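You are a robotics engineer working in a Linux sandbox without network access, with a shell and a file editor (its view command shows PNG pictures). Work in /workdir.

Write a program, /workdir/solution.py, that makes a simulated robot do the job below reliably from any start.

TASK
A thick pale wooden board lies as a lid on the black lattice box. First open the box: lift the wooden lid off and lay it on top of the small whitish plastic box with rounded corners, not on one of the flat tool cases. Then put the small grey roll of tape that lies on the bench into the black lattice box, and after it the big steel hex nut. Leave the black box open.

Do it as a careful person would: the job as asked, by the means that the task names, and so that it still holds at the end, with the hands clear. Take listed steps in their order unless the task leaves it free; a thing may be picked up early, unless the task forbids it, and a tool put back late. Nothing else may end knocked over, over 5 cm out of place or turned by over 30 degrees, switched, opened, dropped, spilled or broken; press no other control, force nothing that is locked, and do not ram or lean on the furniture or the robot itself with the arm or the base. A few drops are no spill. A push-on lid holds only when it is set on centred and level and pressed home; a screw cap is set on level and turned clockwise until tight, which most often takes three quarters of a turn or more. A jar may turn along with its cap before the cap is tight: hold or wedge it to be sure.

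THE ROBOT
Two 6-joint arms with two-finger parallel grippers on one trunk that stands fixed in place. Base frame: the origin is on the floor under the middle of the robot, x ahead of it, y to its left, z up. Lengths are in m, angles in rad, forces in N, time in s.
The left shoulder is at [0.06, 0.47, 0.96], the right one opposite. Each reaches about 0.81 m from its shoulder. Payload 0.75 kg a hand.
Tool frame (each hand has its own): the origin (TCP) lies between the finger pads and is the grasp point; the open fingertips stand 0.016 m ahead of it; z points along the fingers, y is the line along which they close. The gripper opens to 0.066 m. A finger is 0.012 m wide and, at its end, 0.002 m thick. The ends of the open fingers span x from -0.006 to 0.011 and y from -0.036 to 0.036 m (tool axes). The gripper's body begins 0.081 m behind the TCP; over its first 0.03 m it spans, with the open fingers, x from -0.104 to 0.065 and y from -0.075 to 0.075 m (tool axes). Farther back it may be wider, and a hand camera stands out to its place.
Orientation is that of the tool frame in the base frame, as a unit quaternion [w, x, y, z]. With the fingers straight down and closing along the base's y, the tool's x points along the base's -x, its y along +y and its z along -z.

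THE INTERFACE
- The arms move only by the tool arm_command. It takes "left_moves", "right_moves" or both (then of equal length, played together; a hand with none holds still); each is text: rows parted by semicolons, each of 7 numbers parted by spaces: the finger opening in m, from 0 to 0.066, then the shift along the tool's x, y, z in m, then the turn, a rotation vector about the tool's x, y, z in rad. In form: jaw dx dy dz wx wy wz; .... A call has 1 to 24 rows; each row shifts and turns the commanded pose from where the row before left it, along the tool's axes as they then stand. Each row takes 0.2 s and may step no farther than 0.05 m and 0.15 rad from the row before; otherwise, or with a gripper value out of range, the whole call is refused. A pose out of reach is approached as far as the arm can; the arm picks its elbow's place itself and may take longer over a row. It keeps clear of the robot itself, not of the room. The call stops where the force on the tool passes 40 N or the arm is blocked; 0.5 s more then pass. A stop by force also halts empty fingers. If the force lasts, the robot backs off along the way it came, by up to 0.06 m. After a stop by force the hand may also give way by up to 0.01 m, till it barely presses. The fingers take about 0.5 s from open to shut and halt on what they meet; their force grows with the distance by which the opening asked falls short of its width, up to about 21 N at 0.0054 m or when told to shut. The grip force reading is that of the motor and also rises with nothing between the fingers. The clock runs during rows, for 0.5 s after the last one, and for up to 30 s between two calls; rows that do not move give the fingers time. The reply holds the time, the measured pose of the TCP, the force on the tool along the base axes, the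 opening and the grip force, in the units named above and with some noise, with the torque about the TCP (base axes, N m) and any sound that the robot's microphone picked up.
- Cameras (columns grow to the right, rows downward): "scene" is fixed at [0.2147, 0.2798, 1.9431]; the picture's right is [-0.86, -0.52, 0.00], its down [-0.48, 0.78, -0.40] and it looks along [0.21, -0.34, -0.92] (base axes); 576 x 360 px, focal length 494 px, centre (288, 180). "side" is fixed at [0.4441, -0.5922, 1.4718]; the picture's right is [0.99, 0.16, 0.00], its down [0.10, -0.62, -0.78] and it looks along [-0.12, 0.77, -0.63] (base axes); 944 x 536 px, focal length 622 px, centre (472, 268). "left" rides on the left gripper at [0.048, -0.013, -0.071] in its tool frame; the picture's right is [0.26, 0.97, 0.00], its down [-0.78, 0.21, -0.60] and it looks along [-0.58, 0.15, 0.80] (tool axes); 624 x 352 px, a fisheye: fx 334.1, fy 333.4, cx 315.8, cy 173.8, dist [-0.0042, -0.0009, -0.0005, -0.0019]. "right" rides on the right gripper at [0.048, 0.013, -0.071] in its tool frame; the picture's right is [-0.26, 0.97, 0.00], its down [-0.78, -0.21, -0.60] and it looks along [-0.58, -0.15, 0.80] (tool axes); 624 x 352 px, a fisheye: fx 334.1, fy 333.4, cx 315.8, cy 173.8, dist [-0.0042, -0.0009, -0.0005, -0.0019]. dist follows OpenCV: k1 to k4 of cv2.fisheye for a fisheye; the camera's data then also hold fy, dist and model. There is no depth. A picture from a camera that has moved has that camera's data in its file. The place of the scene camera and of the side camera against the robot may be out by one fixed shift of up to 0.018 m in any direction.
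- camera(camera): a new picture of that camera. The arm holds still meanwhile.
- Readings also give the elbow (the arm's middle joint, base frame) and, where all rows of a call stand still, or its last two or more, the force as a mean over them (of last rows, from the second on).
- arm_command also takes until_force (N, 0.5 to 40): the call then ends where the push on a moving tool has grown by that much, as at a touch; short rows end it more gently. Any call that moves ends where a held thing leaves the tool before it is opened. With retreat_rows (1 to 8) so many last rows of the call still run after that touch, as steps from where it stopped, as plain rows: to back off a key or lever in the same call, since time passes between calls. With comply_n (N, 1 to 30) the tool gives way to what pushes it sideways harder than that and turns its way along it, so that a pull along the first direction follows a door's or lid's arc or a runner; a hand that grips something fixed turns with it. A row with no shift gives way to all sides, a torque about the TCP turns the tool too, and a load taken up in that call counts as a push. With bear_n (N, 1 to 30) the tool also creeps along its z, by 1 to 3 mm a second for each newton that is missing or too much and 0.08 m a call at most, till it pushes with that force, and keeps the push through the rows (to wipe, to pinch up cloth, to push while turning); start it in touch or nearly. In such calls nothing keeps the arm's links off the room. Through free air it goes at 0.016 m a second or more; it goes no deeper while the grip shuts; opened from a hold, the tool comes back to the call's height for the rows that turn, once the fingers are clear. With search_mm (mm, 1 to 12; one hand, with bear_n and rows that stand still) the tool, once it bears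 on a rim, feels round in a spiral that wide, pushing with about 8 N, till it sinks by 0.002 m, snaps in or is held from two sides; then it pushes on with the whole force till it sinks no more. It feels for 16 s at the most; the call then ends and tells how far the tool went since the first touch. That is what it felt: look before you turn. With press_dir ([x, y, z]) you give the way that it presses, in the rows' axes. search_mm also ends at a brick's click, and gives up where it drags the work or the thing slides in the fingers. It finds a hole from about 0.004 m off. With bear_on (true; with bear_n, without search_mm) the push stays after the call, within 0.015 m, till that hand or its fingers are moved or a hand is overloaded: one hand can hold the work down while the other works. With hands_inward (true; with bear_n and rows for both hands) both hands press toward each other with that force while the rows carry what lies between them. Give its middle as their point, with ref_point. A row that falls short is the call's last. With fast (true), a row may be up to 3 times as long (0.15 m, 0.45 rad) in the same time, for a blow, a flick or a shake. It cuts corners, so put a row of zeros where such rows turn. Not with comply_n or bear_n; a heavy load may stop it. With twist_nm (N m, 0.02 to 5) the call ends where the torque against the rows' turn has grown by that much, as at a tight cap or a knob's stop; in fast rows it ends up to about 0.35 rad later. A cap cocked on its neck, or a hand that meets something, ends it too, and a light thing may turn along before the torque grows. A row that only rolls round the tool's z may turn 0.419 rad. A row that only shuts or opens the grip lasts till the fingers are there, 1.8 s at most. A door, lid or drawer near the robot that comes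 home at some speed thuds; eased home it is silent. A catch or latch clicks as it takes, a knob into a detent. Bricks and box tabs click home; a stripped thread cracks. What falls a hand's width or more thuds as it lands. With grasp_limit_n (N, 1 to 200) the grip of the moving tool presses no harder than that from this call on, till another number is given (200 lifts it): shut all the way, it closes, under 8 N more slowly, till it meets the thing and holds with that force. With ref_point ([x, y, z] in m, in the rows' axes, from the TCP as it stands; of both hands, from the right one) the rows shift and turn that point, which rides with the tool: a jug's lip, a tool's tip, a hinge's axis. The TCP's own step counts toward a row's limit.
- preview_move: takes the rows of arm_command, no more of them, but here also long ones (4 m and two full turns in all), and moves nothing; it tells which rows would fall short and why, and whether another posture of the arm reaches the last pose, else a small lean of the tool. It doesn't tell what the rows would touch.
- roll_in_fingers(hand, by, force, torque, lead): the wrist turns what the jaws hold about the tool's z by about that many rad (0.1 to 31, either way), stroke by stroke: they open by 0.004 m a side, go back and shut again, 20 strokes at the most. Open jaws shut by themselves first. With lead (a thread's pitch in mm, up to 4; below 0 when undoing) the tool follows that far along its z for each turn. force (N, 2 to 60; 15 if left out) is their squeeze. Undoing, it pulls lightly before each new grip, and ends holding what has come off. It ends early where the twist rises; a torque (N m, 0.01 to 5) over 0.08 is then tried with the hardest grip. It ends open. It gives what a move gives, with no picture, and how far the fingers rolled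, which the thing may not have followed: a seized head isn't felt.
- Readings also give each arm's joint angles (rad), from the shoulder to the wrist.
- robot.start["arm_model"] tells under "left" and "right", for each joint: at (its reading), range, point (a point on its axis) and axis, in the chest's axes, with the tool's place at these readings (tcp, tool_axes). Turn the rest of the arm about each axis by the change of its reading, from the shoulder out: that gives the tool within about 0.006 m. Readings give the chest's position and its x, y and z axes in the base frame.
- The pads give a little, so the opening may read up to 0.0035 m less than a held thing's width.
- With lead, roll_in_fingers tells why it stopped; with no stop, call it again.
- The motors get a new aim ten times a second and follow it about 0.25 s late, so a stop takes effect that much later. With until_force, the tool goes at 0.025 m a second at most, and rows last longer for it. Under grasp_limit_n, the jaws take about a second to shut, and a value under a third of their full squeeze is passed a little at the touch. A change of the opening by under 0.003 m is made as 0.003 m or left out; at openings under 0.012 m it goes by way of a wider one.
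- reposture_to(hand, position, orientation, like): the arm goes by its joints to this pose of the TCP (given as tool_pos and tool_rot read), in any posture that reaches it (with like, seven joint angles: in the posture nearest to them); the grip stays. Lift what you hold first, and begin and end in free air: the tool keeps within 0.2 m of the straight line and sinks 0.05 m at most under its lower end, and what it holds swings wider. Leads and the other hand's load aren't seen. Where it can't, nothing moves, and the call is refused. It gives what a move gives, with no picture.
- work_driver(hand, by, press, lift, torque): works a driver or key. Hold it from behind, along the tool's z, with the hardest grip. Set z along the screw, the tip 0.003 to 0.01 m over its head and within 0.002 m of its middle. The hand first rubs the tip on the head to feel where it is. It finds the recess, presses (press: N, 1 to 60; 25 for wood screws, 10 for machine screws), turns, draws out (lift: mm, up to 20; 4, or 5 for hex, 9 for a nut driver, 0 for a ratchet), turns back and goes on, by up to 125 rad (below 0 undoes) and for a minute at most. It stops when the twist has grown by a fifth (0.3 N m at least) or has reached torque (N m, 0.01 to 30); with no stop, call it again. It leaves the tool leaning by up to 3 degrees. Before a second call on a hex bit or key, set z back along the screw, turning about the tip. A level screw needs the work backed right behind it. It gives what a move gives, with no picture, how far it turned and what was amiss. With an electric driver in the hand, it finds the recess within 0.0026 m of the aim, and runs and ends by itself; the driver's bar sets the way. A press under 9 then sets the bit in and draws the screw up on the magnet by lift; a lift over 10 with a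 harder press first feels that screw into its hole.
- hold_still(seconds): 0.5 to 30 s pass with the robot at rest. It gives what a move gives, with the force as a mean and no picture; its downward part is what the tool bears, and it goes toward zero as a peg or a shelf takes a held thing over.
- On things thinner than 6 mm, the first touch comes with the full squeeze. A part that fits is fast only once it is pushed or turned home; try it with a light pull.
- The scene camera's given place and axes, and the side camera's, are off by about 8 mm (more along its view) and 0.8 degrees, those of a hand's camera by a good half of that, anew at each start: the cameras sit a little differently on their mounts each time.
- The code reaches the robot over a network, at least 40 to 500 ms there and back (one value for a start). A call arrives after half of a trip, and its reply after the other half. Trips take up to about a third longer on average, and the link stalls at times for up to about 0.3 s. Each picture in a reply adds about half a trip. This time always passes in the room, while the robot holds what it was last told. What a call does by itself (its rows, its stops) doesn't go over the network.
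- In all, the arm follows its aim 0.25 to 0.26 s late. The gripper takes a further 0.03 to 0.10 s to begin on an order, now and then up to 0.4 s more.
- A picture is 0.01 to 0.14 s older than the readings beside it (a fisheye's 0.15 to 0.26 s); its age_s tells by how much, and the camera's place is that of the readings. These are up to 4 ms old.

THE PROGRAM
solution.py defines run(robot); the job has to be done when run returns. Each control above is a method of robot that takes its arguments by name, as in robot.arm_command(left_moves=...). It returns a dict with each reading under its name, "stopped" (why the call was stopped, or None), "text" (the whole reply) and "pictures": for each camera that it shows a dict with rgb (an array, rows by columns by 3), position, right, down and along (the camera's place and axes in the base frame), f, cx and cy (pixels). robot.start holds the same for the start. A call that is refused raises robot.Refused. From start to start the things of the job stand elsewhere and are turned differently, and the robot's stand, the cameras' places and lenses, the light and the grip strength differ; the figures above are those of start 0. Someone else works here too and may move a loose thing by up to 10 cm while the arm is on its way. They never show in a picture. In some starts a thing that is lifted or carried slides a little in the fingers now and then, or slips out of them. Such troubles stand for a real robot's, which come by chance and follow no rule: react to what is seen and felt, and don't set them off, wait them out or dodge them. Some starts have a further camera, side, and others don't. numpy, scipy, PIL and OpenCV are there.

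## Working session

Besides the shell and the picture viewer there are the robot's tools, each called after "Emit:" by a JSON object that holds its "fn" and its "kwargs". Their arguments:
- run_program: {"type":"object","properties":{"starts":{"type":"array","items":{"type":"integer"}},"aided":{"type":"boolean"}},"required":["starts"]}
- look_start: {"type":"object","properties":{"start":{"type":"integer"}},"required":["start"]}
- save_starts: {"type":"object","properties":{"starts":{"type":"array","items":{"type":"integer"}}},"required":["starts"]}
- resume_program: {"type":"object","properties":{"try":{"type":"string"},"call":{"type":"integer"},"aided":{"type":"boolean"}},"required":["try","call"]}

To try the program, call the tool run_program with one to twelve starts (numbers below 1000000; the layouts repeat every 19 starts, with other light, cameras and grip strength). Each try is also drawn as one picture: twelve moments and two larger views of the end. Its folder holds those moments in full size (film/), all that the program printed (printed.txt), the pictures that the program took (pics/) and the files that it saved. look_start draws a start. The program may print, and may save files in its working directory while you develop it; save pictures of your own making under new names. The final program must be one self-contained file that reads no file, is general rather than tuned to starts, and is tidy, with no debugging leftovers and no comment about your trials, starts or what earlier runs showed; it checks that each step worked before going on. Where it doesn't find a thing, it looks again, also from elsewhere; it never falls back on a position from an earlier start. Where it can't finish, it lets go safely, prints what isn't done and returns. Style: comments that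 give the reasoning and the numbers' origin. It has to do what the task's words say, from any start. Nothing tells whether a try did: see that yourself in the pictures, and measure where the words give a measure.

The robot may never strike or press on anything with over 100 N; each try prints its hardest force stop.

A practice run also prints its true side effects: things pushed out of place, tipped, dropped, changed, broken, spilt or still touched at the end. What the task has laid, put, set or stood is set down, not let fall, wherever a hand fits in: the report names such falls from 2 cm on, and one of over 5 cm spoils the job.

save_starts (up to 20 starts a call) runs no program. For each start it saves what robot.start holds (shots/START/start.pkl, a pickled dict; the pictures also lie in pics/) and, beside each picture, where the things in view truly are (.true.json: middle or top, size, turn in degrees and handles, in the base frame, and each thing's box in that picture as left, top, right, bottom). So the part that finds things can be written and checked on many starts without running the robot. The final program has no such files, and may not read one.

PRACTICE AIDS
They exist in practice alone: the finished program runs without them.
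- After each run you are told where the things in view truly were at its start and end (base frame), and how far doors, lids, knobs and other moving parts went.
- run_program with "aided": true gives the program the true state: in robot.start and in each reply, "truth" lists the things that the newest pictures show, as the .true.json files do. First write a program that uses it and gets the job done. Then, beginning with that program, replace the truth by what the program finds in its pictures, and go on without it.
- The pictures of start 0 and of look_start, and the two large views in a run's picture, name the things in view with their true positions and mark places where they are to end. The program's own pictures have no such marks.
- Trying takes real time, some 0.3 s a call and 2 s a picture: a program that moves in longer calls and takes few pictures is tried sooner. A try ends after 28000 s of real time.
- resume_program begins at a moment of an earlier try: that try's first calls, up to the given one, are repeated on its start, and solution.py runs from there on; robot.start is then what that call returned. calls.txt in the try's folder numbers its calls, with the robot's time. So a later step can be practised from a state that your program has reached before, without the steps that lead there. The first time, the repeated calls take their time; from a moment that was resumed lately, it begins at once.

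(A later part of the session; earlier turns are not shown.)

```bash
cd /workdir/dev; cat p4_plan.py
```

```text
# ---------------------------------------------------------------- room for the hand

def surface(low, high, spacing=0.012):
    """Points over the faces of a box."""
    lines = [np.linspace(a, b, int((b - a) / spacing) + 2) for a, b in zip(low, high)]
    grid = np.stack(np.meshgrid(*lines), -1).reshape(-1, 3)
    return grid[np.any((grid == low) | (grid == high), axis=1)]


# The right gripper in tool axes, within the bounds given for it: finger rail, motor and wrist, the
# big camera and the small one. The left gripper is its mirror image.
RIGHT_BODY = np.concatenate([surface([-0.022, -0.075, -0.105], [0.022, 0.075, -0.078]),
                             surface([-0.035, -0.035, -0.22], [0.035, 0.035, -0.105], 0.025),
                             surface([-0.104, -0.025, -0.14], [-0.06, 0.025, -0.083], 0.015),
                             surface([-0.06, -0.015, -0.13], [-0.022, 0.015, -0.1], 0.015),
                             surface([0.03, 0.002, -0.09], [0.065, 0.024, -0.066])])
LEFT_BODY = RIGHT_BODY * [1, -1, 1]
PAD = np.array([0.004, 0.0, 0.0])   # middle of the pads, in tool axes


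def finger(opening, sign, count=13):
    corners = finger_corners(opening, sign)
    return np.concatenate([np.linspace(corners[tip], corners[root], count)
                           for tip, root in ((0, 2), (0, 4), (1, 3), (1, 5))])


def fingers(opening):
    return np.r_[finger(opening, 1), finger(opening, -1)]


def room(points, boxes):
    """Least distance from the points to the boxes (middle, axes, half size); below 0 inside one."""
    least = 1.0
    for place, axes, half in boxes:
        out = np.abs((points - place) @ axes) - half
        least = min(least, (np.linalg.norm(np.maximum(out, 0), axis=1) + np.minimum(out.max(1), 0)).min())
    return least


def short(value, wanted):
    return max(wanted - value, 0.0)


def solids(*things):
    return [(t.place, t.axes, t.kind.half) for t in things if t is not None]


def walls(box):
    """The four walls of the open black box, which are 0.005 m thick."""
    return [(box.place + box.axes @ (sign * np.array(middle)), box.axes, np.array(half)) for sign in (1, -1)
            for middle, half in (([0.099, 0, 0], [0.004, 0.07, 0.045]), ([0, 0.069, 0], [0.1, 0.004, 0.045]))]


def beyond(side, axes, *places):
    """0 if the arm reaches all these places, else a cost that grows with the miss."""
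    cost = 0.0
    for place in places:
        q, reached = inverse(side, place, axes)
        if not reached:
            cost += 1 + short(STRETCH, np.linalg.norm(place - HAND * axes[:, 2] - SHOULDER[side]))
    return cost


def search(rate, low, high, count=500):
    """The plan that costs least, of those that rate(numbers) gives for numbers between low and high.

    Many random tries are followed by closer ones round the best. None if all are out of reach.
    """
    random = np.random.default_rng(0)
    tries, ranked = random.uniform(low, high, (count, len(low))), []
    for width in (0.1, 0.05, 0.03, 0.015, 0.007, 0):
        ranked = sorted(ranked + [(*rate(*numbers), numbers) for numbers in tries], key=lambda r: r[0])[:12]
        tries = np.repeat([r[2] for r in ranked], count // 36, 0)
        tries = np.clip(tries + width * np.subtract(high, low) * random.standard_normal(tries.shape), low, high)
    return ranked[0][1] if ranked[0][0] < 1 else None


# ---------------------------------------------------------------- plans (costs are in m, or worth so many)

def plan_push(lid, along, travel):
    """Pose at which both open fingers of the left hand touch the lid's rear edge, to push it along.

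    Two contacts side by side keep the lid square. A steep finger hooks best, so the hand leans
    no more than the reach asks for, and is turned so that both fingers still touch at once.
    """
    outward = along * np.sign(along @ (lid.place - SHOULDER["left"]))
    across = np.cross(UP, along)
    pair = [finger(OPEN, sign, 61) for sign in (1, -1)]

    def rate(tilt, lean, aside, dip):
        axes = turn(lean * along) @ tool_axes(np.arctan2(outward[1], outward[0]), tilt)
        top = dip + np.mean([(points @ axes[2]).min() for points in pair])
        for _ in range(3):
            under = [points[points @ axes[2] <= top] @ axes.T for points in pair]
            touches = [points[np.argmax(points @ along)] for points in under]
            line = touches[0] - touches[1]
            axes = turn(UP * np.arctan(line @ along / (line @ across))) @ axes
        place = lid.place - board.half[1] * along + aside * across - np.mean(touches, 0)
        place[2] = lid.place[2] + board.half[2] - top
        return (beyond("left", axes, place - 0.011 * along, place + travel * along)
                + 0.05 * tilt + 0.04 * abs(lean) + 20 * aside**2 + 0.8 * (0.022 - dip)
                + short(room(place + LEFT_BODY @ axes.T, solids(lid)), 0.01)), (place, axes)

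    return search(rate, [0.15, -0.2, -0.012, 0.015], [0.75, 0.2, 0.012, 0.022], 200)


def pinch_axes(azimuth, droop):
    """Fingers above and below the lid. They droop a little, so that the rail clears the clutter."""
    return tool_axes(azimuth, np.pi / 2 - droop, np.pi / 2)


def heading(axes):
    """Azimuth in which the fingers point."""
    return np.arctan2(axes[1, 2], axes[0, 2])


def plan_pinch(lid, box, others, laying):
    """Pose of the hand round the lid's overhang, and the level step that leads in to it.

    The fingers point at the lid's middle. Its weight prises them apart by the ratio of that lever
    to the length of pad on the lid (0.032 m at most), so they go in as far as the box lets them.
    The lid should come to lie square to the bench when the hand has turned to the azimuth of laying.
    """
    tips = fingers(OPEN)
    hand = np.r_[LEFT_BODY, tips]

    def rate(azimuth, droop, lever, slant):
        axes, ahead = pinch_axes(azimuth, droop), unit(azimuth)
        place = lid.place - (lever + TIP) * ahead - axes @ PAD
        depth = (board.half[:2] / np.maximum(np.abs(ahead @ lid.axes)[:2], 1e-6)).min() - lever
        # The way in begins where the fingers are clear of the lid's outline.
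        inward = unit(azimuth + slant)
        outside = (np.abs((place + tips @ axes.T - lid.place - np.arange(0, 0.1, 0.002)[:, None, None] * inward) @ lid.axes)
                   - board.half)[..., :2].max(2).min(1) > 0.018
        step = (0.002 * np.argmax(outside) if outside.any() else 0.2) * inward
        swept = np.concatenate([place - u * step + hand @ axes.T for u in (0, 0.5, 1)])
        return (beyond("left", axes, place, place - step, place + 0.1 * UP)
                + 0.01 * lever / np.clip(depth, 0.001, 0.032) + 0.3 * short(depth, 0.034)
                + 3 * short(room(swept, solids(box)), 0.009) + short(room(swept, solids(*others)), 0.014)
                + 3 * short(room(place + LEFT_BODY @ axes.T, solids(lid)), 0.01)
                + 0.5 * short(LIFTING - 0.04, leverage(place, axes)) + 0.03 * droop + 0.005 * abs(slant)
                + 0.006 * abs(np.sin(2 * (lid.yaw + laying - azimuth)))), (place, axes, step)

    return search(rate, [-1.8, 0.1, 0.041, -0.8], [0.4, 0.2, 0.08, 0.8], 500)


LIFTING = 0.47


def leverage(place, axes):
    wrist = (place - HAND * axes[:, 2] - SHOULDER["left"])[:2]
    return (wrist + 0.11 * axes[:2, 2]) @ wrist / np.linalg.norm(wrist)


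def plan_laying(hold, stand, box, smalls):
    """Pose of the hand that lays the lid (hold: its pose in tool axes) on the white box.

    The lower finger has to stay beside the white box, which keeps the lid a little off its middle;
    the lid's own middle must stay well within the flat of the top, 0.104 by 0.074 m.
    Tall cartons line the back and the right end of the bench, so the lid juts out that way as
    little as it can. It is also kept from the black box and the small things, to leave room there.
    """
    columns = [(place, axes, half + 0.2 * UP) for place, axes, half in solids(box, *smalls)]
    outline = along_edges(BOARD[:4], np.roll(BOARD[:4], -1, 0), 0.008)[0] @ hold.axes.T + hold.place
    # The lower finger passes the white box's own lid, whose rounded corners are 0.013 m in radius.
    lower, skirt = finger(OPEN, -1), [(stand.place, stand.axes, np.array([0.054, 0.039, 0.2]))]
    clutter = BENCH + 0.036     # rags, gloves and tools lie no higher

    def rate(azimuth, droop, x, y):
        level, axes = pinch_axes(azimuth, 0), pinch_axes(azimuth, droop)
        place = stand.place + stand.axes @ [x, y, white.half[2] + board.half[2]] - level @ hold.place
        lid, body = place + outline @ level.T, place + LEFT_BODY @ axes.T
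        jut = (lid - stand.place) * [1, -1, 0]
        stretch = np.linalg.norm(place - HAND * axes[:, 2] - SHOULDER["left"])
        return (beyond("left", axes, place, place - 0.06 * unit(azimuth), place + 0.03 * UP)
                + np.hypot(x, y) + 3 * short(min(0.052 - abs(x), 0.037 - abs(y)), 0.02)
                + 3 * short(room(place + lower @ axes.T, skirt), 0.013)
                + 0.4 * short(0.062, jut[:, 0].max()) + 0.6 * short(0.088, jut[:, 1].max())
                + 3 * short(room(np.r_[body, body - 0.04 * unit(azimuth)], solids(box, *smalls)), 0.008)
                + short(body[:, 2].min(), clutter + 0.008) + 0.03 * droop + 0.4 * short(0.55, stretch)
                + 3 * short(room(lid, columns[:1]), 0.014)
                + sum(weight * short(room(lid, [column]), 0.035)
                      for column, weight in zip(columns, (0.2, 0.3, 1.2)))), (place, axes)

    return search(rate, [-1.6, 0.06, -0.04, -0.03], [0.6, 0.14, 0.04, 0.03], 700)


def plan_grip(thing, boxes, cluttered):
    """Pose of the left hand on the tape (by its wall) or the nut (across two flats), and the opening.

    The choice is for room round the hand on its way in, an upright hand, and bare bench under
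    the fingers; cluttered(points) tells what share of some places is not bare.
    """
    # The tape's wall is 0.01 m thick at a radius of 0.025 m; the nut is 0.026 m across.
    opening, radius, depth, most = (0.032, 0.025, 0.005, 0.55) if thing.kind is tape else (0.044, 0, 0.004, 0.8)
    hand = np.r_[LEFT_BODY, fingers(opening)]
    swept = np.concatenate([hand - back * UP for back in (0, 0.03, 0.06, 0.1)])

    def rate(azimuth, side, tilt, lean):
        closing = unit(azimuth)
        spot = thing.place + np.sign(side) * radius * closing
        axes = turn(tilt * closing) @ np.c_[np.cross(closing, -UP), closing, -UP] @ turn([lean, 0, 0])
        # The tips end this far beyond the thing's middle; slanting ones have a lower corner.
        ahead = (depth - 0.004 * abs(np.sin(tilt)) - 0.012 * abs(lean)) / np.cos(tilt)
        place = spot - axes @ (PAD + (TIP - ahead) * UP)
        # Pads that meet the nut's flats a little askew turn it square as they shut.
        askew = (thing.kind is nut) * abs((azimuth - thing.yaw) % (np.pi / 3) - np.pi / 6)
        clear = min(room(place + swept @ axes.T, boxes), (place + LEFT_BODY @ axes.T)[:, 2].min() - BENCH - 0.012)
        return (beyond("left", axes, place + 0.01 * UP) + 3 * short(clear, 0.007) + 0.7 * short(clear, 0.02)
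                + 0.012 * abs(tilt) + 0.05 * abs(lean) + 0.02 * askew + 0.1 * short(0.25, askew)
                + 0.008 * short(1.6, abs(inverse("left", place, axes)[0][5]))
                + 0.012 * cluttered(spot + np.outer([-1.1, -0.8, -0.5, 0.5, 0.8, 1.1], opening * closing))
                ), (place, axes, opening)

    return search(rate, [-np.pi, -1, -most, -0.27], [np.pi, 1, most, 0.27], 900)


def plan_setting(hold, gripped, opening, box, boxes):
    """Pose of the left hand that stands what it holds on the floor of the black box.

    The hand keeps the slant that it gripped with where there is room, so that the thing lands flat.
    """
    hand = np.r_[LEFT_BODY, fingers(opening), hold.corners()]
    floor = box.place[2] - basket.half[2] + 0.004

    def rate(x, y, spin, tip_x, tip_y):
        axes = turn([tip_x, tip_y, 0]) @ turn(spin * UP) @ gripped
        place = box.place + box.axes @ [x, y, 0] - axes @ hold.place
        place[2] = floor - (hold.corners() @ axes[2]).min()
        clear = room(place + hand @ axes.T, walls(box) + boxes)
        # The tape goes toward one end, which leaves the other for the nut.
        return (beyond("left", axes, place + 0.01 * UP) + 3 * short(clear, 0.008) + short(clear, 0.016)
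                + (0.03 if hold.kind is tape else 0.015) * np.hypot(tip_x, tip_y)
                + 0.003 * abs(inverse("left", place, axes)[0][5]) - (hold.kind is tape) * 0.15 * abs(x)), (place, axes)

    return search(rate, [-0.055, -0.025, -np.pi, -0.6, -0.6], [0.055, 0.025, np.pi, 0.6, 0.6], 900)
```

```bash
cd /workdir/dev; cat p5_job.py; cat dbg2.py
```

```text
# ---------------------------------------------------------------- the job

# Poses (TCP, axes) out of the scene camera's way, and poses from which a hand overlooks the bench.
PARK = {"left": (np.array([0.24, 0.56, 1.14]), tool_axes(0.46, 0)),
        "right": (np.array([0.2, -0.52, 1.14]), tool_axes(-0.35, 0))}
LOOKOUT = {"left": (np.array([0.24, 0.2, 1.12]), tool_axes(-0.75, 0)),
           "right": (np.array([0.24, -0.25, 1.14]), tool_axes(0.7, 0))}
AREA = (0.2, -0.38), (0.72, 0.38)       # the part of the bench that the hands can work on
HEIGHT = {board: BENCH + 0.11, basket: BENCH + 0.045, white: BENCH + 0.045, tape: BENCH + 0.0175, nut: BENCH + 0.0065}
SURE = {board: 0.6, basket: 0.5, white: 0.55, tape: 0.5, nut: 0.45}    # least score of a true find
WIDTH = {board: (0.034, 0.046), tape: (0.004, 0.016), nut: (0.02, 0.033)}     # openings of a good grip
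# The lid is slid this far along the box: 0.048 m of it then overhang, and its middle is 0.022 m inside.
SLIDE = 0.078
CORNER_HOLD = Thing(board, PAD + [0, 0, 0.058], pinch_axes(np.pi / 4, 0).T)     # the lid as it is mostly gripped
TRAVEL = 1.01   # height of the TCP from which fingers and load clear the lid, whose top is at 0.94


class Trouble(Exception):
    """A step that could not be done."""


class Hand(Arm):
    """An arm with the camera on its gripper."""

    def __init__(self, robot, side):
        super().__init__(robot, side)
        self.camera_error, self.camera_score = np.zeros(3), 0.0

    def look(self):
        """A picture with the fingers marked in it. Wide open, they show how the camera sits on its mount."""
        view = View(self.robot.camera(camera=self.side)["pictures"][self.side])
        if self.opening > OPEN - 0.002:
            error, score, _ = match_edges(view, lambda eye: finger_edges(self.opening),
                                          lambda shift: (self.place + self.axes @ shift, self.axes),
                                          [0.004] * 3, dark_inside, (32, 8))
            if score > self.camera_score:
                self.camera_error, self.camera_score = error, score
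        view.eye = view.eye - self.axes @ self.camera_error
        for sign in (1, -1):
            view.cover(self.place + finger_corners(self.opening, sign) @ self.axes.T)
        return view

    def to(self, place, axes, step=0.02, within=0.003):
        """Come to rest at a pose in free air; False if the arm was stopped."""
        return self.move((place, axes), step=step) and self.settle(within)

    def holds(self, kind):
        return self.jaw == 0 and WIDTH[kind][0] < self.opening < WIDTH[kind][1]

    def measure(self, view, thing, shift, twist, kind=None):
        """A large thing of known attitude as the hand finds it, and how far the hand is twisted.

        The hand is turned by some degrees against its reading, so the thing seems turned the other
        way round the TCP. Undoing that turn gives the place to which the TCP has to be sent.
        """
        seen = fit(view, thing, shift, 0.7 * shift, twist, twist, kind)
        twisted = thing.axes @ seen.axes.T
        return Thing(thing.kind, self.place + twisted @ (seen.place - self.place), thing.axes, seen.score, seen.share), twisted

    def hide_in(self, view):
        for part in (RIGHT_BODY if self.side == "right" else LEFT_BODY, fingers(self.opening)):
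            view.cover(self.place + part @ self.axes.T)

    def rise(self, height=1.06, step=0.03):
        if self.goal[0][2] < height:
            self.move(leaned(self.side, np.r_[self.goal[0][:2], height], self.goal[1]), step=step)

    def park(self):
        for _ in range(3):
            if np.linalg.norm(self.place - PARK[self.side][0]) < 0.04:
                break
            self.rise(1.1)
            self.jaw = OPEN
            # A hand that points sideways is turned down at the lookout, clear of the tall cartons.
            sideways = self.axes[2, 2] > -0.5
            self.move(*[LOOKOUT[self.side]] * int(sideways), PARK[self.side])


class Job:
    def __init__(self, robot):
        self.robot = robot
        self.left, self.right = Hand(robot, "left"), Hand(robot, "right")
        self.scene_error = np.zeros(3)      # how far off the scene camera places things, as a hand sees them
        self.known = {}                     # where each thing was last seen
        self.refuted = []                   # finds that a hand came to and did not see
        self.stowed = []

    # ------------------------------------------------------------ finding things

    def scene(self):
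        view = View(self.robot.camera(camera="scene")["pictures"]["scene"])
        view.eye = view.eye - self.scene_error
        return view

    def overview(self):
        self.left.park()
        self.right.park()
        return self.scene()

    def spot(self, view, kind, hiding=(), expected=None):
        """The thing if this picture shows it, outside the known things that may hide a part of it."""
        clear = view.clear.copy()
        for other in hiding:
            if other in self.known:
                view.cover(self.known[other].corners())
        found = [at_height(view, thing, HEIGHT[kind]) for thing in locate(view, kind, HEIGHT[kind], *AREA, expected)]
        view.clear = clear
        for thing in found:
            thing.score -= 0.1 * sum(other.kind is kind and np.linalg.norm(other.place - thing.place) < 0.02
                                     for other in self.refuted)
        best = max(found, key=lambda thing: thing.score)
        if best.score < SURE[kind]:
            return None
        self.known[kind] = best
        return best

    def find(self, view, kind, hiding=(), expected=None):
        """The thing from this picture, or else from the hands' lookouts and a new overview."""
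        thing = self.spot(view, kind, hiding, expected)
        for hand in (self.right, self.left):
            if thing is None:
                hand.move(LOOKOUT[hand.side])
                thing = self.spot(hand.look(), kind, hiding, expected)
                hand.park()
        thing = thing or self.spot(self.overview(), kind, hiding, expected)
        if thing is None:
            raise Trouble("the %s is not to be seen" % kind.name)
        return thing

    # ------------------------------------------------------------ the lid

    def open_box(self):
        pushed, lost = False, 0.003
        for _ in range(8):
            view = self.overview()
            lid = self.find(view, board)
            if white in self.known and np.all(np.abs(self.known[white].local(lid.place))[:2] < [0.05, 0.036]):
                return
            # The lid hides most of the box, and lies across it.
            box = self.find(view, basket, [board], self.known.get(basket)
                            or Thing(basket, lid.place - 0.065 * UP, lid.yaw + np.pi / 2))
            if np.any(np.abs(box.local(lid.place))[:2] > basket.half[:2]):
                raise Trouble("the lid lies neither on the black box nor on the white one")
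            # It is slid toward the left shoulder.
            along = box.axes[:, 0] * np.sign(box.axes[:, 0] @ (SHOULDER["left"] - box.place))
            for kind in (tape, nut):
                self.spot(view, kind, [board, basket])
            missing = SLIDE - (lid.place - box.place) @ along
            if missing > 0.005:
                # What one push fell short by is added to the next, short of what could tip the lid.
                lost = min(lost + pushed * missing, 0.018 if missing < 0.025 else 0.008)
                pushed = self.slide_lid(lid, box, along, lost)
            else:
                self.carry_lid(lid, box, self.find(view, white, [board, basket]))
        raise Trouble("the lid did not come to lie on the white box")

    def slide_lid(self, lid, box, along, extra):
        """The lid is too wide to grip from above, so it is slid out till a finger fits under its end."""
        hand = self.left
        outward = lid.place - SHOULDER["left"]
        azimuth = np.arctan2(outward[1], outward[0])
        if not hand.move(leaned("left", lid.place + 0.15 * UP - 0.1 * unit(azimuth), tool_axes(azimuth, 0.09))):
            return False
        seen, twisted = hand.measure(hand.look(), lid, 0.014, 0.04)
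        if seen.score < 0.55:
            return False
        way = (box.place + (SLIDE + extra) * along - lid.place) * [1, 1, 0]
        self.shift_scene((seen.place - lid.place) * [1, 1, 0])
        plan = plan_push(Thing(board, seen.place, box.yaw + np.pi / 2), along, way @ along)
        if plan is None:
            raise Trouble("the lid's rear edge is out of reach")
        touch, axes = plan[0], turn(-turn_of(twisted) * UP) @ plan[1]
        clear = touch - 0.011 * along
        pushed = hand.move((clear - 0.06 * axes[:, 2], axes), step=0.03) and hand.to(clear, axes, 0.015, 0.004)
        if pushed:
            pushed = hand.move((touch + way, axes), step=0.008, free=False)
            clear = hand.goal[0] - 0.012 * along
        hand.move((clear, axes), (clear + 0.05 * UP, axes), step=0.012)
        return pushed

    def shift_scene(self, shift):
        self.scene_error = self.scene_error - shift
        self.known = {kind: thing.moved(shift) for kind, thing in self.known.items()}

    def carry_lid(self, lid, box, stand):
        hand = self.left
        smalls = [self.known.get(tape), self.known.get(nut)]
        laying = plan_laying(CORNER_HOLD, stand, box, smalls)
        plan = laying and plan_pinch(lid, box, [stand, *smalls], heading(laying[1]))
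        if plan is None:
            raise Trouble("the lid's overhang or the white box is out of reach")
        hold = self.pinch_lid(lid, *plan)
        if hold is None:
            return
        unloaded = hand.sag.copy()
        place, axes = hand.goal
        hand.move((place + 0.07 * UP + 0.008 * unit(hand.q[0]), pinch_axes(heading(axes), 0.04)), step=0.012)
        hand.settle(0.008, 1)
        load = hand.sag - unloaded
        carried = hold.moved(hand.place, hand.axes)
        seen = fit(hand.look(), carried, 0.004, 0.004, 0.04, 0.04, board_side)
        view = self.scene()
        hand.hide_in(view)
        fit(view, carried, 0.008, 0.006, 0.05, 0.02)
        view.cover(carried.corners())
        stand = self.spot(view, white, [basket], stand) or stand
        place, axes = plan_laying(hold, stand, box, smalls)
        level = pinch_axes(heading(axes), 0.04)
        outward = unit(inverse("left", place, axes)[0][0])
        hand.reach_out(place + 0.075 * UP - 0.06 * outward, level)
        error = np.zeros(3)
        for offset in (0.06 * UP - 0.015 * outward, 0.04 * UP):
            hand.reach_out(place + error + offset, level)
            view = self.scene()
            hand.hide_in(view)
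            carried = hold.moved(hand.place, hand.axes)
            seen = at_height(view, fit(view, carried.moved(-error), 0.008, 0.006, 0.05, 0.02), carried.place[2])
            error = carried.place - seen.place
            view = hand.look()
            fit(view, carried, 0.004, 0.004, 0.04, 0.04, board_side)
            view.cover(carried.corners())
            hand.measure(view, stand.moved(error), 0.008, 0.03)
        hand.sag = hand.sag - load
        radius = np.linalg.norm((place - HAND * axes[:, 2] - SHOULDER["left"])[:2])
        hand.bend([0, (hand.place[2] - place[2] - 0.13 * axes[2, 2] * 0 + HAND * (level[2, 2] - axes[2, 2]) * -1) / radius, 0], axes, 0.015, False)
        hand.look()
        hand.grip(0.05)
        hand.grip(OPEN)
        hand.look()
        hand.move((hand.goal[0] - 0.07 * axes[:, 2], axes), step=0.008, free=False)

    def pinch_lid(self, lid, place, axes, step):
        """Grip the lid's overhang. Returns the lid's pose in tool axes, or None.

        A hand that points sideways hangs up to a centimetre under its reading, which is all the
        room that the open fingers have, so its camera leads it in.
        """
        hand = self.left
        if not hand.move((place - step + 0.13 * UP, axes)):
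            return None
        error, twisted = np.zeros(3), np.eye(3)
        for offset, unsure in ((0.015 * UP - step, 0.012), (-step, 0.007), (0 * step, 0.006)):
            if not hand.to(place + error + offset, twisted.T @ axes, 0.02 if unsure > 0.01 else 0.01):
                break
            seen, twisted = hand.measure(hand.look(), lid.moved(error), unsure, 0.04, board_side)
            if seen.score < 0.5:
                break
            error = seen.place - lid.place
        else:
            if np.linalg.norm(place + error - hand.place) > 0.005:
                hand.to(place + error, twisted.T @ axes, 0.008)
            hand.grip(0)
            if hand.holds(board):
                # The fingers' squeeze lays the lid flat between them.
                return lid.moved(-place * [1, 1, 0] - lid.place * UP).moved(np.zeros(3), pinch_axes(heading(axes), 0).T)
            hand.grip(OPEN)
        hand.move((place + error - step, twisted.T @ axes), step=0.01, free=False)
        return None

    # ------------------------------------------------------------ the tape and the nut

    def stow(self, kind):
        for _ in range(5):
            view = self.overview()
            box = self.find(view, basket, [board], self.known[basket])
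            if kind is tape:
                self.spot(view, nut, [board, basket])
            thing = self.find(view, kind, [board, basket, white])
            grip = self.pick(view, thing)
            if grip and self.set_in(box, *grip):
                return
        raise Trouble("the %s did not come to lie in the black box" % kind.name)

    def pick(self, overview, thing):
        """Grip and lift the thing; gives its pose in the hand, the hand's axes and opening, or None."""
        hand, kind = self.left, thing.kind
        others = [other for other in self.known.values() if other.kind is not kind]

        def cluttered(points):
            # The bench's wood is yellow-red; rags, tools and paper are greyer.
            return np.mean(overview.colours(overview.pixels(points))[:, 2] < 0.6 * wood)

        wood = np.percentile(face_colours(overview, thing, 2.0)[:, 2], 75)
        plan = plan_grip(thing, solids(*others), cluttered)
        if plan is None:
            raise Trouble("the %s is out of reach" % kind.name)
        place, axes, opening = plan
        high = place - 0.1 * axes[:, 2]
        if not hand.move(leaned("left", np.r_[high[:2], TRAVEL + 0.02], axes)):
            return None
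        error = np.zeros(3)
        for back, within in ((0.1, 0.03), (0.04, 0.012)):
            if not hand.to(*leaned("left", place + error - back * axes[:, 2], axes)):
                return None
            middle = thing.place + error
            seen = locate(hand.look(), kind, middle[2], middle[:2] - within, middle[:2] + within)[0]
            if seen.score < SURE[kind]:
                self.refuted.append(thing)
                hand.move(leaned("left", high + error, axes), step=0.02)
                return None
            error = seen.place - thing.place
            if back == 0.1 and kind is nut:
                thing = Thing(kind, thing.place, seen.yaw)
                place, axes, opening = plan_grip(thing, solids(*others), cluttered) or plan
            hand.jaw = opening
        if hand.to(place + error, axes, 0.01):
            hand.look()
            hand.grip(0)
        hold = thing.moved(-place).moved(np.zeros(3), axes.T)
        if not hand.holds(kind):
            hand.grip(opening)
        hand.move(leaned("left", place + error - 0.1 * axes[:, 2], axes), step=0.015)
        return (hold, axes, opening) if hand.holds(kind) else None

    def set_in(self, box, hold, gripped, opening):
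        """Stand the held thing in the black box; True if it is then seen there."""
        hand, kind = self.left, hold.kind
        plan = plan_setting(hold, gripped, opening, box, solids(self.known[board], *self.stowed))
        if plan is None:
            raise Trouble("the black box is out of reach")
        place, axes = plan
        hand.rise(TRAVEL, 0.02)
        if not (hand.holds(kind) and hand.move(leaned("left", np.r_[place[:2], TRAVEL], axes), step=0.025)
                and hand.to(*leaned("left", place + 0.11 * UP, axes))):
            return False
        view = hand.look()
        view.cover(hold.moved(hand.place, hand.axes).corners())
        seen, _ = hand.measure(view, box, 0.008, 0.03)
        error = np.zeros(3)
        if not (hand.to(*leaned("left", place + error + 0.03 * UP, axes), 0.015)
                and hand.move((place + error + 0.002 * UP, axes), step=0.008)):
            return False
        hand.settle(0.005, 1)
        hand.grip(opening)
        hand.move(leaned("left", place + error + 0.06 * UP, axes), step=0.015)
        middle = place + error + axes @ hold.place
        seen = locate(hand.look(), kind, HEIGHT[kind] + 0.004, middle[:2] - 0.03, middle[:2] + 0.03)[0]
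        self.stowed.append(Thing(kind, middle - error, 0))
        self.known.pop(kind)
        return True


def run(robot):
    job = Job(robot)
    try:
        job.open_box()
        job.stow(tape)
        job.stow(nut)
        job.overview()
        print("Done: the lid lies on the white box, the tape and the nut in the black box.")
    except Trouble as trouble:
        print("Not done:", trouble)
        job.overview()

import pickle,sys
np.set_printoptions(precision=4,suppress=True,linewidth=220)
class Rec:
    def __init__(s,robot):
        s.r=robot; s.start=robot.start; s.Refused=robot.Refused; s.log=[('start',{},robot.start)]; s.fits=[]; s.T={}
    def __getattr__(s,n):
        def f(**kw):
            r=getattr(s.r,n)(**kw); s.log.append((n,dict(kw,tag=_who()),r))
            for t in r.get('truth') or []: s.T[t['name']]=t
            if n=='camera':
                r['pictures'][kw['camera']]['index']=len(s.log)-1
                print('  [%d] %s %s'%(len(s.log)-1,kw['camera'],_who()),*['%s %s/%.0f/%d'%(k,np.round(np.array(s.T[v]['centre'])*1000).astype(int),s.T[v]['yaw'],s.T[v]['tilt']) for k,v in _N.items() if v in s.T and s.T[v]!=_last.get(v) and (v not in _last or any(s.T[v][q]!=_last[v][q] for q in('centre','yaw','tilt')))]); _last.update(s.T)
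            elif r.get('sound') or r.get('sounds'): print('  SOUND',r.get('sound') or r.get('sounds'))
            return r
        return f
_N={'board':'shelf board','black box':'plastic basket','white box':'screw assortment box','tape':'tape roll','nut':'hex nut'}; _last={}
def _who():
    f=sys._getframe(1)
    while f:
        if isinstance(f.f_locals.get('self'),Job) and f.f_code.co_name not in('scene','overview','spot'): return f.f_code.co_name
        f=f.f_back
    return ''
def _tell(view,t,what,kind=None):
    tr=_R.T.get(_N[t.kind.name]); e=''
    if tr: e='true err %s yaw %.0f'%(np.round((t.place-tr['centre'])*1000).astype(int),np.degrees((t.yaw-np.radians(tr['yaw'])-(t.kind is nut)*np.pi/6+t.kind.period/2)%(t.kind.period or 1e-9)-t.kind.period/2))
    print('      %s %s %s yaw %.0f tilt %.0f score %.2f share %.2f'%(what,t.kind.name,np.round(t.place*1000).astype(int),np.degrees(t.yaw),np.degrees(np.arccos(min(t.axes[2,2],1))),t.score,t.share),e)
    k=kind or t.kind; pts=t.place+k.edges((view.eye-t.place)@t.axes)[0]@t.axes.T; px=view.pixels(pts)
    _R.fits.append((view.picture.get('index'),t.kind.name,t.score,px,view.sees(px),view.eye,np.packbits(view.clear),t.place,t.axes))
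_fit,_locate,_move,_grip,_run=fit,locate,Arm.follow,Arm.grip,run
def fit(view,guess,*a):
    t=_fit(view,guess,*a)
    if sys._getframe(1).f_code.co_name!='locate': _tell(view,t,'fit %s'%np.round((t.place-guess.place)*1000).astype(int),a[4] if len(a)>4 else None)
    return t
def locate(view,*a,**k):
    r=_locate(view,*a,**k); o=[t for t in r if np.linalg.norm(t.place[:2]-r[0].place[:2])>.02][:1]
    _tell(view,r[0],'locate(next %.2f)'%(o[0].score if o else 0)); return r
def _m(a,*st,**k):
    ok=_move(a,*st,**k); r=a.reply
    print('%6.1f %-9s'%(r['clock'],_who()[:9]),a.side[0],np.round(a.place*1000).astype(int),'err',np.round((a.place-a.goal[0])*1000).astype(int),'rot %.1f'%np.degrees(np.linalg.norm(turn_of(a.axes@a.goal[1].T))),'F',np.round(r[a.side+'_wrist_force']).astype(int),'jaw',a.opening,'q2 %.2f'%a.q[2]); return ok
def _g(a,jaw,**k):
    ok=_grip(a,jaw,**k); print('%6.1f grip'%a.reply['clock'],jaw,np.round(a.place*1000).astype(int),'opening',a.opening,'force',a.reply[a.side+'_grip_force']); return ok
Arm.follow,Arm.grip=_m,_g
def run(robot):
    global _R
    _R=Rec(robot)
    try: _run(_R)
    finally: pickle.dump((_R.log,_R.fits),open('log.pkl','wb'))
```

```bash
cd /workdir/dev; cat t15.py; echo ------; cat t16.py; echo -----; cat ov.py; cat ed.py; echo ----; cat t13.py; cat vis.py
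```

```text
exec(open('/workdir/dev/vis.py').read()); exec(open('/workdir/dev/p4_plan.py').read())
import glob
def load(run):
    L,F=pickle.load(open(glob.glob('/workdir/runs/%s*/log.pkl'%run)[0],'rb')); return L,F
def handview(L,F,i):
    n,kw,r=L[i]; side=kw['camera']; v=View(r['pictures'][side]); f=[f for f in F if f[0]==i][0]
    v.eye=f[5]; v.clear=np.unpackbits(f[6])[:v.clear.size].reshape(v.clear.shape)
    last=[x for x in L[:i] if x[0]=='arm_command'][-1][2]
    T={}
    for x in L[:i+1]:
        for t in x[2].get('truth') or []: T[t['name']]=t
    return v,pose(last,side),T
------
exec(open('/workdir/dev/t15.py').read())
L,F=load('023')
class Side(Kind):
    def edges(s,eye):
        p,d=Kind.edges(s,eye)
        if np.all(np.abs(eye[:2])>s.half[:2]+0.005):
            c=np.r_[np.sign(eye[:2])*(s.half[:2]-s.ch/2),0]; h=s.half[2]*UP
            p2,d2=along_edges(np.array([c-h,c+h]),np.array([c+h,c-h]),s.spacing/2); p,d=np.r_[p,p2],np.r_[d,d2]
        return p,d
ims=[]
for ch in (0.002,):
  K=Side('board',BOARD,BOARD[:4],yellower_inside,np.pi,outlined=np.r_[block(.08-ch,.07-ch,.02),block(.08,.07-ch,.02-ch),block(.08-ch,.07,.02-ch)]); K.ch=ch
  for i in (18,20,22,31,40,42,47,56,65,81,93,98):
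    v,(p,R),T=handview(L,F,i); t=T['shelf board']; lid=Thing(board,t['centre'],rad(t['yaw']))
    w=p-HAND*R[:,2]; res=[]
    for a in (-.1,-.05,0,.05,.1):
        g=lid.moved(-w).moved(w,turn(a*UP)); res.append(fit(v,g,0.008,0.007,0.04,0.04,K))
    s=max(res,key=lambda t:t.score); tw=lid.axes@s.axes.T
    print(ch,i,np.round([r.score for r in res],2),'twist',np.degrees(turn_of(tw)).round(1),'err',((p+tw@(s.place-p)-lid.place)*1e3).round())
    im=canvas(v); dots(im,v,s.place+K.edges((v.eye-s.place)@s.axes)[0]@s.axes.T,(0,255,0)); ims.append(im)
sheet(ims[:6],3,'/workdir/dev/m1.png')
-----
# overlays: python ov.py run [indices or camera/tag filters]
import pickle,sys,cv2,numpy as np,glob
L,F=pickle.load(open(glob.glob('/workdir/runs/%s*/log.pkl'%sys.argv[1])[0],'rb')); ims=[]; sel=sys.argv[2:]
for i,(n,kw,r) in enumerate(L):
    if n!='camera' or (sel and not(str(i) in sel or kw['camera'] in sel or kw['tag'] in sel or kw['camera']+':'+kw['tag'] in sel)): continue
    im=r['pictures'][kw['camera']]['rgb'][...,::-1].copy(); txt='%d %s'%(i,kw['tag'])
    for f in F:
        if f[0]!=i: continue
        txt+=' %.2f'%f[2]
        for p,s in zip(f[3],f[4]): cv2.circle(im,tuple(np.clip(np.round(p*16),-1e6,1e6).astype(int)),10,(0,255,0) if s else (255,0,255),-1,cv2.LINE_AA,4)
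    cv2.putText(im,txt,(4,16),0,.5,(0,0,0),3); cv2.putText(im,txt,(4,16),0,.5,(0,255,255),1); ims.append(cv2.copyMakeBorder(im,0,360-im.shape[0],0,624-im.shape[1],0))
c=min(3,len(ims)); ims+=[ims[0]*0]*(-len(ims)%c)
cv2.imwrite('/workdir/dev/m1.png',np.vstack([np.hstack(ims[k:k+c]) for k in range(0,len(ims),c)]))
class Ed:
    def __init__(s,f): s.f='/workdir/dev/'+f; s.s=open(s.f).read()
    def rep(s,a,b):
        assert s.s.count(a)==1,(s.s.count(a),a); s.s=s.s.replace(a,b); return s
    def span(s,a,b,new):
        i=s.s.index(a); j=s.s.index(b,i) if b else len(s.s); s.s=s.s[:i]+new+s.s[j:]; return s
    def save(s): open(s.f,'w').write(s.s)
----
exec(open('/workdir/dev/vis.py').read()); exec(open('/workdir/dev/p4_plan.py').read())
import time,os
deg=np.degrees
def az(A): return deg(np.arctan2(A[1,2],A[0,2]))
def tl(A): return deg(np.arccos(-A[2,2]))
for s in (map(int,sys.argv[1:]) if sys.argv[1:] else range(19)):
    T=true_start(s); g=lambda n,k,d=0: Thing(k,T[n]['centre'],rad(T[n]['yaw'])+d)
    lid,box,st,tp,nt=g('shelf board',board),g('plastic basket',basket),g('screw assortment box',white),g('tape roll',tape),g('hex nut',nut,np.pi/6)
    rag=[(np.array(T['bundled rag']['centre']),np.eye(3),np.array([.048,.035,.017]))]
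    cart=[(np.array([tp.place[0]+.045,tp.place[1]-.45,.91]),turn([0,0,rad(2)]),np.array([.1,.13,.1])),(np.array([tp.place[0]+.33,tp.place[1]-.17,.89]),np.eye(3),np.array([.11,.1,.08]))]
    u=box.axes[:,0]*(1 if box.axes[:,0]@unit(-.6)<0 else -1); t0=time.time()
    P=plan_push(lid,u,.078); o='%2d push tilt %2.0f lean %2.0f cl %2.0f'%(s,tl(P[1]),deg(P[1][2,1]),1e3*room(P[0]+LEFT_BODY@P[1].T,solids(lid)))
    lid=Thing(board,lid.place+.078*u,lid.yaw); nom=Thing(board,PAD+0.058*UP,pinch_axes(0,0).T@turn([0,0,np.pi/4])); nom.kind=board; a0=heading(plan_laying(nom,st,box,[tp,nt])[1]); p,A,stp=plan_pinch(lid,box,[st,tp,nt],a0); A0=pinch_axes(heading(A),0); lev=leverage(p,A); hold=Thing(board,A0.T@(lid.place-p),A0.T@lid.axes)
    H=np.r_[LEFT_BODY,fingers(OPEN)]; f=unit(rad(az(A))); edge=(board.half[:2]/np.abs(f@lid.axes)[:2]).min(); r=hold.place[2]-TIP
    o+=' | lev %.2f'%lev; o+=' pinch dr %2.0f in %3.0f/%2.0f'%(90-tl(A),deg(np.arctan2(stp[1],stp[0])),np.linalg.norm(stp)*1e3); o+=' az %2.0f r %2.0f d %2.0f cl %2.0f'%(az(A),r*1e3,(edge-r)*1e3,1e3*min(room(p-u*stp+H@A.T,solids(st,tp)+rag) for u in(0,.5,1)))
    p,A=plan_laying(hold,st,box,[tp,nt]); A0=pinch_axes(heading(A),0); lid=Thing(board,p+A0@hold.place,A0@hold.axes); L=lid.place+surface(-board.half,board.half)@lid.axes.T
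    o+=' | a0 %3.0f dr %2.0f q2 %.2f'%(deg(a0),90-tl(A),inverse('left',p,A)[0][2]); o+=' lay az %3.0f off %3.0f %3.0f fin %2.0f cart %3.0f %3.0f bask %3.0f rag %2.0f'%(az(A),*((lid.place-st.place)@st.axes)[:2]*1e3,1e3*room(p+H@A.T,solids(st)),1e3*room(L,cart[:1]),1e3*room(L,cart[1:]),1e3*room(L,solids(box)),1e3*room(p+H@A.T,rag+solids(tp)))
    print(o); o='      '
    if os.environ.get('Q'): continue
    inside=[]
    for t,oth in((tp,[nt]),(nt,[])):
        B=solids(lid,st,box,*oth); p,A,op=plan_grip(t,B,lambda pts:np.mean([room(q[None],rag)<.003 for q in pts])); Hh=np.r_[LEFT_BODY,fingers(op)]
        o+=' | ln %2.0f'%deg(A[2,1]); o+=' %s tilt %2.0f q6 %4.1f cl %2.0f'%(t.kind.name,tl(A),inverse('left',p,A)[0][5],1e3*room(p+Hh@A.T,B+rag))
        hold=Thing(t.kind,A.T@(t.place-p),A.T@t.axes); p,A=plan_setting(hold,A,op,box,solids(lid,*inside)); n=Thing(t.kind,p+A@hold.place,A@hold.axes)
        o+=' set %3.0f ask %2.0f cl %2.0f'%(((n.place-box.place)@box.axes)[0]*1e3,deg(np.arccos(min(n.axes[2,2],1))),1e3*room(p+Hh@A.T,walls(box)+solids(lid,*inside))); inside.append(Thing(t.kind,n.place,0))
    print(o,'%.1fs'%(time.time()-t0))
import pickle,json,glob,sys
for f in ('p1_arm.py','p2_see.py'): exec(open('/workdir/dev/'+f).read())
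np.set_printoptions(precision=4,suppress=True,linewidth=200)
rad=np.radians
def start(s): return pickle.load(open(f'/workdir/shots/{s}/start.pkl','rb'))
def true_start(s):
    th={}
    for f in glob.glob(f'/workdir/shots/{s}/pics/*.true.json'):
        for t in json.load(open(f))['things']: th[t['name']]=t
    return th
def pose(r,h): return np.array(r[h+'_tool_pos'],float),Rotation.from_quat(np.roll(r[h+'_tool_rot'],-1)).as_matrix()
def canvas(v,k=1): return cv2.resize(np.ascontiguousarray(v.picture['rgb'][...,::-1]),None,fx=k,fy=k,interpolation=cv2.INTER_CUBIC)
def dots(im,v,pts,col,k=1,r=1):
    px=v.pixels(pts)
    for p,s in zip(px,v.sees(px)): cv2.circle(im,tuple(np.round(((p+.5)*k-.5)*16).astype(int).clip(-1e6,1e6).astype(int)),r*12,col if s else (255,0,255),-1,cv2.LINE_AA,4)
def sheet(ims,cols,out):
    H=max(i.shape[0] for i in ims);W=max(i.shape[1] for i in ims);rows=(len(ims)+cols-1)//cols
    M=np.zeros((rows*H,cols*W,3),np.uint8)
    for k,i in enumerate(ims): M[k//cols*H:k//cols*H+i.shape[0],k%cols*W:k%cols*W+i.shape[1]]=i
    cv2.imwrite(out,M)
def label(im,t,y=16): cv2.putText(im,t,(4,y),0,.5,(0,0,0),3); cv2.putText(im,t,(4,y),0,.5,(0,255,255),1); return im
exec(open('/workdir/dev/p3_things.py').read())
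class Eye:
    def __init__(s,st,h):
        v=View(st['pictures'][h]); p,R=pose(st,h)
        n,s.sc,_=match_edges(v,lambda e:finger_edges(st[h+'_opening']),lambda n:(p+R@n,R),[.004]*3,dark_inside,(32,8))
        s.shift=n; s.mount=R.T@(v.eye-p); s.turn=v.axes@R
    def view(s,pic,opening=.066):
        v=View(pic); R=v.axes.T@s.turn; p=v.eye-R@s.mount; v.eye=v.eye-R@s.shift; v.pivot=p; v.tool=R
        for sg in(1,-1): v.cover(p+finger_corners(opening,sg)@R.T)
        return v
def tpose(t): return np.array(t['centre'],float),turn([0,0,rad(t['yaw'])])
def pics(L,cam):
    last=L[0][2]; T={t['name']:t for t in last.get('truth',[])}
    for i,(n,kw,r) in enumerate(L):
        if 'left_tool_pos' in r: last=r
        for t in r.get('truth') or []: T[t['name']]=t
        if n=='camera' and kw['camera']==cam: yield i,kw.get('tag',''),r['pictures'][cam],last,dict(T)
```

```bash
cd /workdir/dev; python t16.py; grep -v "^ *$" ../runs/023_start7/printed.txt | cut -c1-190 | head -60
```

```text
0.002 18 [0.6  0.29 0.33 0.32 0.33] twist [-1.  -0.9  6.4] err [-21. -21.  -6.]
0.002 20 [0.58 0.32 0.34 0.28 0.29] twist [-0.7  0.2  6.2] err [-23. -18.  -8.]
0.002 22 [0.26 0.25 0.2  0.23 0.15] twist [ 1.  -1.5  4.1] err [-28. -25.  -5.]
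0.002 31 [0.6  0.31 0.31 0.3  0.22] twist [-1.  -0.9  6.5] err [-21. -21.  -7.]
0.002 40 [0.6  0.29 0.34 0.33 0.25] twist [-1.1 -0.9  6.5] err [-21. -22.  -6.]
0.002 42 [0.58 0.33 0.32 0.29 0.28] twist [-0.5  0.1  6.4] err [-23. -19.  -8.]
0.002 47 [0.41 0.23 0.13 0.2  0.21] twist [-0.7 -0.9  5.9] err [-24. -23.  -6.]
0.002 56 [0.6  0.31 0.34 0.33 0.31] twist [-1.  -1.1  6.5] err [-20. -22.  -6.]
0.002 65 [0.6  0.32 0.32 0.32 0.32] twist [-1.  -0.9  6.5] err [-21. -21.  -6.]
0.002 81 [0.6  0.31 0.34 0.33 0.31] twist [-1.1 -0.9  6.6] err [-21. -22.  -6.]
0.002 93 [0.58 0.3  0.28 0.29 0.25] twist [-0.7  0.3  6.4] err [-23. -19.  -8.]
0.002 98 [0.43 0.31 0.32 0.31 0.36] twist [-0.8 -0.6  5.7] err [-24. -23.  -6.]
   4.0 open_box  l [ 241  563 1134] err [ 1  3 -6] rot 1.3 F [-7 -6 -7] jaw 0.066 q2 1.77
   5.3 open_box  r [ 288  -41 1096] err [ 0  1 -4] rot 0.5 F [-14 -27 -17] jaw 0.066 q2 0.59
   9.9 open_box  r [ 200 -524 1136] err [ 0 -4 -4] rot 1.5 F [ -5   4 -12] jaw 0.066 q2 1.87
  [4] scene open_box board [520 180 920]/90/0 black box [520 180 855]/0/0 white box [ 506 -143  855]/-96/0 tape [390  50 827]/0/90 nut [366 124 816]/-173/0
      locate(next 0.54) board [521 172 923] yaw 89 tilt 0 score 0.87 share 1.00 true err [ 1 -8  3] yaw -1
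      locate(next 0.52) black box [520 175 847] yaw 179 tilt 0 score 0.65 share 0.81 true err [ 0 -5 -8] yaw -1
      locate(next 0.35) tape [394  46 842] yaw -0 tilt 0 score 0.71 share 1.00 true err [ 4 -4 15] yaw 0
      locate(next 0.42) nut [370 121 824] yaw 46 tilt 0 score 0.67 share 1.00 true err [ 4 -3  8] yaw 9
  16.2 slide_lid l [ 432  219 1073] err [-4 -8  3] rot 0.6 F [-15  11 -10] jaw 0.066 q2 1.20
  [6] left slide_lid
      fit [ 9 13  5] board [530 186 925] yaw 90 tilt 5 score 0.83 share 0.76 true err [10  6  5] yaw -0
  19.5 slide_lid l [594 180 991] err [-4 -1 -2] rot 0.5 F [-26  16  -7] jaw 0.066 q2 0.58
  21.9 slide_lid l [620 181 938] err [2 0 1] rot 0.6 F [-8  4  2] jaw 0.066 q2 0.58
  26.3 slide_lid l [525 182 929] err [-1  1 -8] rot 1.0 F [ 21 -12   1] jaw 0.066 q2 1.27
  29.1 slide_lid l [538 180 980] err [ 0 -2 -7] rot 1.1 F [-3  2 -8] jaw 0.066 q2 1.07
  31.2 open_box  l [ 537  183 1107] err [-1  2  7] rot 0.5 F [-23  15 -16] jaw 0.066 q2 0.58
  35.8 open_box  l [ 235  560 1138] err [-5  0 -2] rot 0.9 F [5 5 5] jaw 0.066 q2 1.79
  [13] scene open_box board [437 178 920]/94/0 black box [518 180 855]/0/0
      locate(next 0.55) board [437 176 921] yaw 93 tilt 0 score 0.76 share 1.00 true err [ 0 -2  1] yaw -1
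      locate(next 0.52) black box [516 181 840] yaw 179 tilt 0 score 0.60 share 0.62 true err [ -2   1 -15] yaw -1
      locate(next 0.35) tape [392  50 842] yaw -0 tilt 0 score 0.72 share 1.00 true err [ 2  0 15] yaw 0
      locate(next 0.32) nut [ 346 -100  820] yaw 6 tilt 0 score 0.42 share 1.00 true err [ -20 -224    4] yaw 29
      locate(next 0.46) white box [ 502 -137  855] yaw 84 tilt 0 score 0.63 share 0.89 true err [-4  6  0] yaw -0
  50.6 pinch_lid l [ 317  239 1050] err [-7 -7  0] rot 1.9 F [ -2  -3 -11] jaw 0.066 q2 2.72
  53.3 pinch_lid l [325 244 938] err [ 1 -2  3] rot 0.4 F [-1 -2  9] jaw 0.066 q2 2.83
  54.3 pinch_lid l [325 246 936] err [ 1 -1  1] rot 0.3 F [ 4 -3  5] jaw 0.066 q2 2.83
  [18] left pinch_lid
      fit [-29  -8 -10] board [408 169 910] yaw 89 tilt 2 score 0.60 share 0.58 true err [-29  -9 -10] yaw -5
  56.5 pinch_lid l [300 242 915] err [-1 -1  1] rot 0.3 F [ 5 -4  9] jaw 0.066 q2 2.88
  [20] left pinch_lid
      fit [-8 -8 -2] board [406 164 913] yaw 89 tilt 1 score 0.62 share 0.58 true err [-31 -14  -7] yaw -5
  60.0 pinch_lid l [362 202 912] err [1 2 0] rot 0.9 F [-8  6  5] jaw 0.066 q2 2.64
  [22] left pinch_lid
      fit [ 0 -1  1] board [410 171 914] yaw 88 tilt 1 score 0.46 share 0.55 true err [-27  -7  -6] yaw -6
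  63.6 pinch_lid l [297 240 912] err [ 0 -1  0] rot 0.2 F [  7  -5 -12] jaw 0.066 q2 2.88
  67.2 open_box  l [ 297  243 1100] err [ 0  2 -1] rot 0.8 F [-1 -4 -9] jaw 0.066 q2 2.64
  77.9 open_box  l [ 239  569 1135] err [-1  9 -5] rot 2.4 F [-6 -4 -7] jaw 0.066 q2 1.77
  [27] scene open_box
      locate(next 0.55) board [437 176 921] yaw 93 tilt 0 score 0.76 share 1.00 true err [ 0 -2  1] yaw -1
      locate(next 0.53) black box [516 182 838] yaw 180 tilt 0 score 0.61 share 0.64 true err [ -2   2 -17] yaw -0
      locate(next 0.35) tape [391  51 834] yaw 0 tilt 0 score 0.70 share 1.00 true err [1 1 7] yaw 0
      locate(next 0.31) nut [343 -99 814] yaw 52 tilt 0 score 0.42 share 1.00 true err [ -23 -223   -2] yaw 15
      locate(next 0.47) white box [ 502 -137  855] yaw 84 tilt 0 score 0.63 share 0.89 true err [-4  6  0] yaw -0
  92.2 pinch_lid l [ 318  238 1057] err [-6 -9  7] rot 2.2 F [ -2  -2 -10] jaw 0.066 q2 2.70
  95.1 pinch_lid l [323 246 933] err [-1  0 -2] rot 0.5 F [ 0 -3  8] jaw 0.066 q2 2.84
  [31] left pinch_lid
      fit [-6 -7 -7] board [432 169 913] yaw 93 tilt 3 score 0.36 share 0.57 true err [-5 -9 -7] yaw -1
  96.8 pinch_lid l [325 246 920] err [1 0 0] rot 0.3 F [-5  5 10] jaw 0.066 q2 2.83
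 100.1 open_box  l [ 323  244 1098] err [-1 -2 -2] rot 0.2 F [ 0 -2 -9] jaw 0.066 q2 2.59
 110.6 open_box  l [ 240  560 1137] err [ 0  0 -3] rot 2.1 F [-6 -5 -9] jaw 0.066 q2 1.76
  [36] scene open_box
      locate(next 0.55) board [437 176 921] yaw 93 tilt 0 score 0.76 share 1.00 true err [ 0 -2  1] yaw -1
      locate(next 0.52) black box [515 182 837] yaw 180 tilt 1 score 0.61 share 0.64 true err [ -3   2 -18] yaw -0
      locate(next 0.36) tape [391  51 834] yaw 0 tilt 0 score 0.70 share 1.00 true err [1 1 7] yaw 0
      locate(next 0.31) nut [ 346 -100  820] yaw 5 tilt 0 score 0.42 share 1.00 true err [ -20 -224    4] yaw 28
      locate(next 0.46) white box [ 502 -138  855] yaw 83 tilt 0 score 0.62 share 0.88 true err [-4  5  0] yaw -1
 124.7 pinch_lid l [ 319  240 1055] err [-5 -7  5] rot 2.2 F [ -4  -2 -11] jaw 0.066 q2 2.71
 127.4 pinch_lid l [324 246 935] err [ 0 -1  0] rot 0.4 F [2 0 8] jaw 0.066 q2 2.83
  [40] left pinch_lid
      fit [-30  -8  -8] board [407 169 912] yaw 89 tilt 1 score 0.60 share 0.59 true err [-30  -9  -8] yaw -5
```

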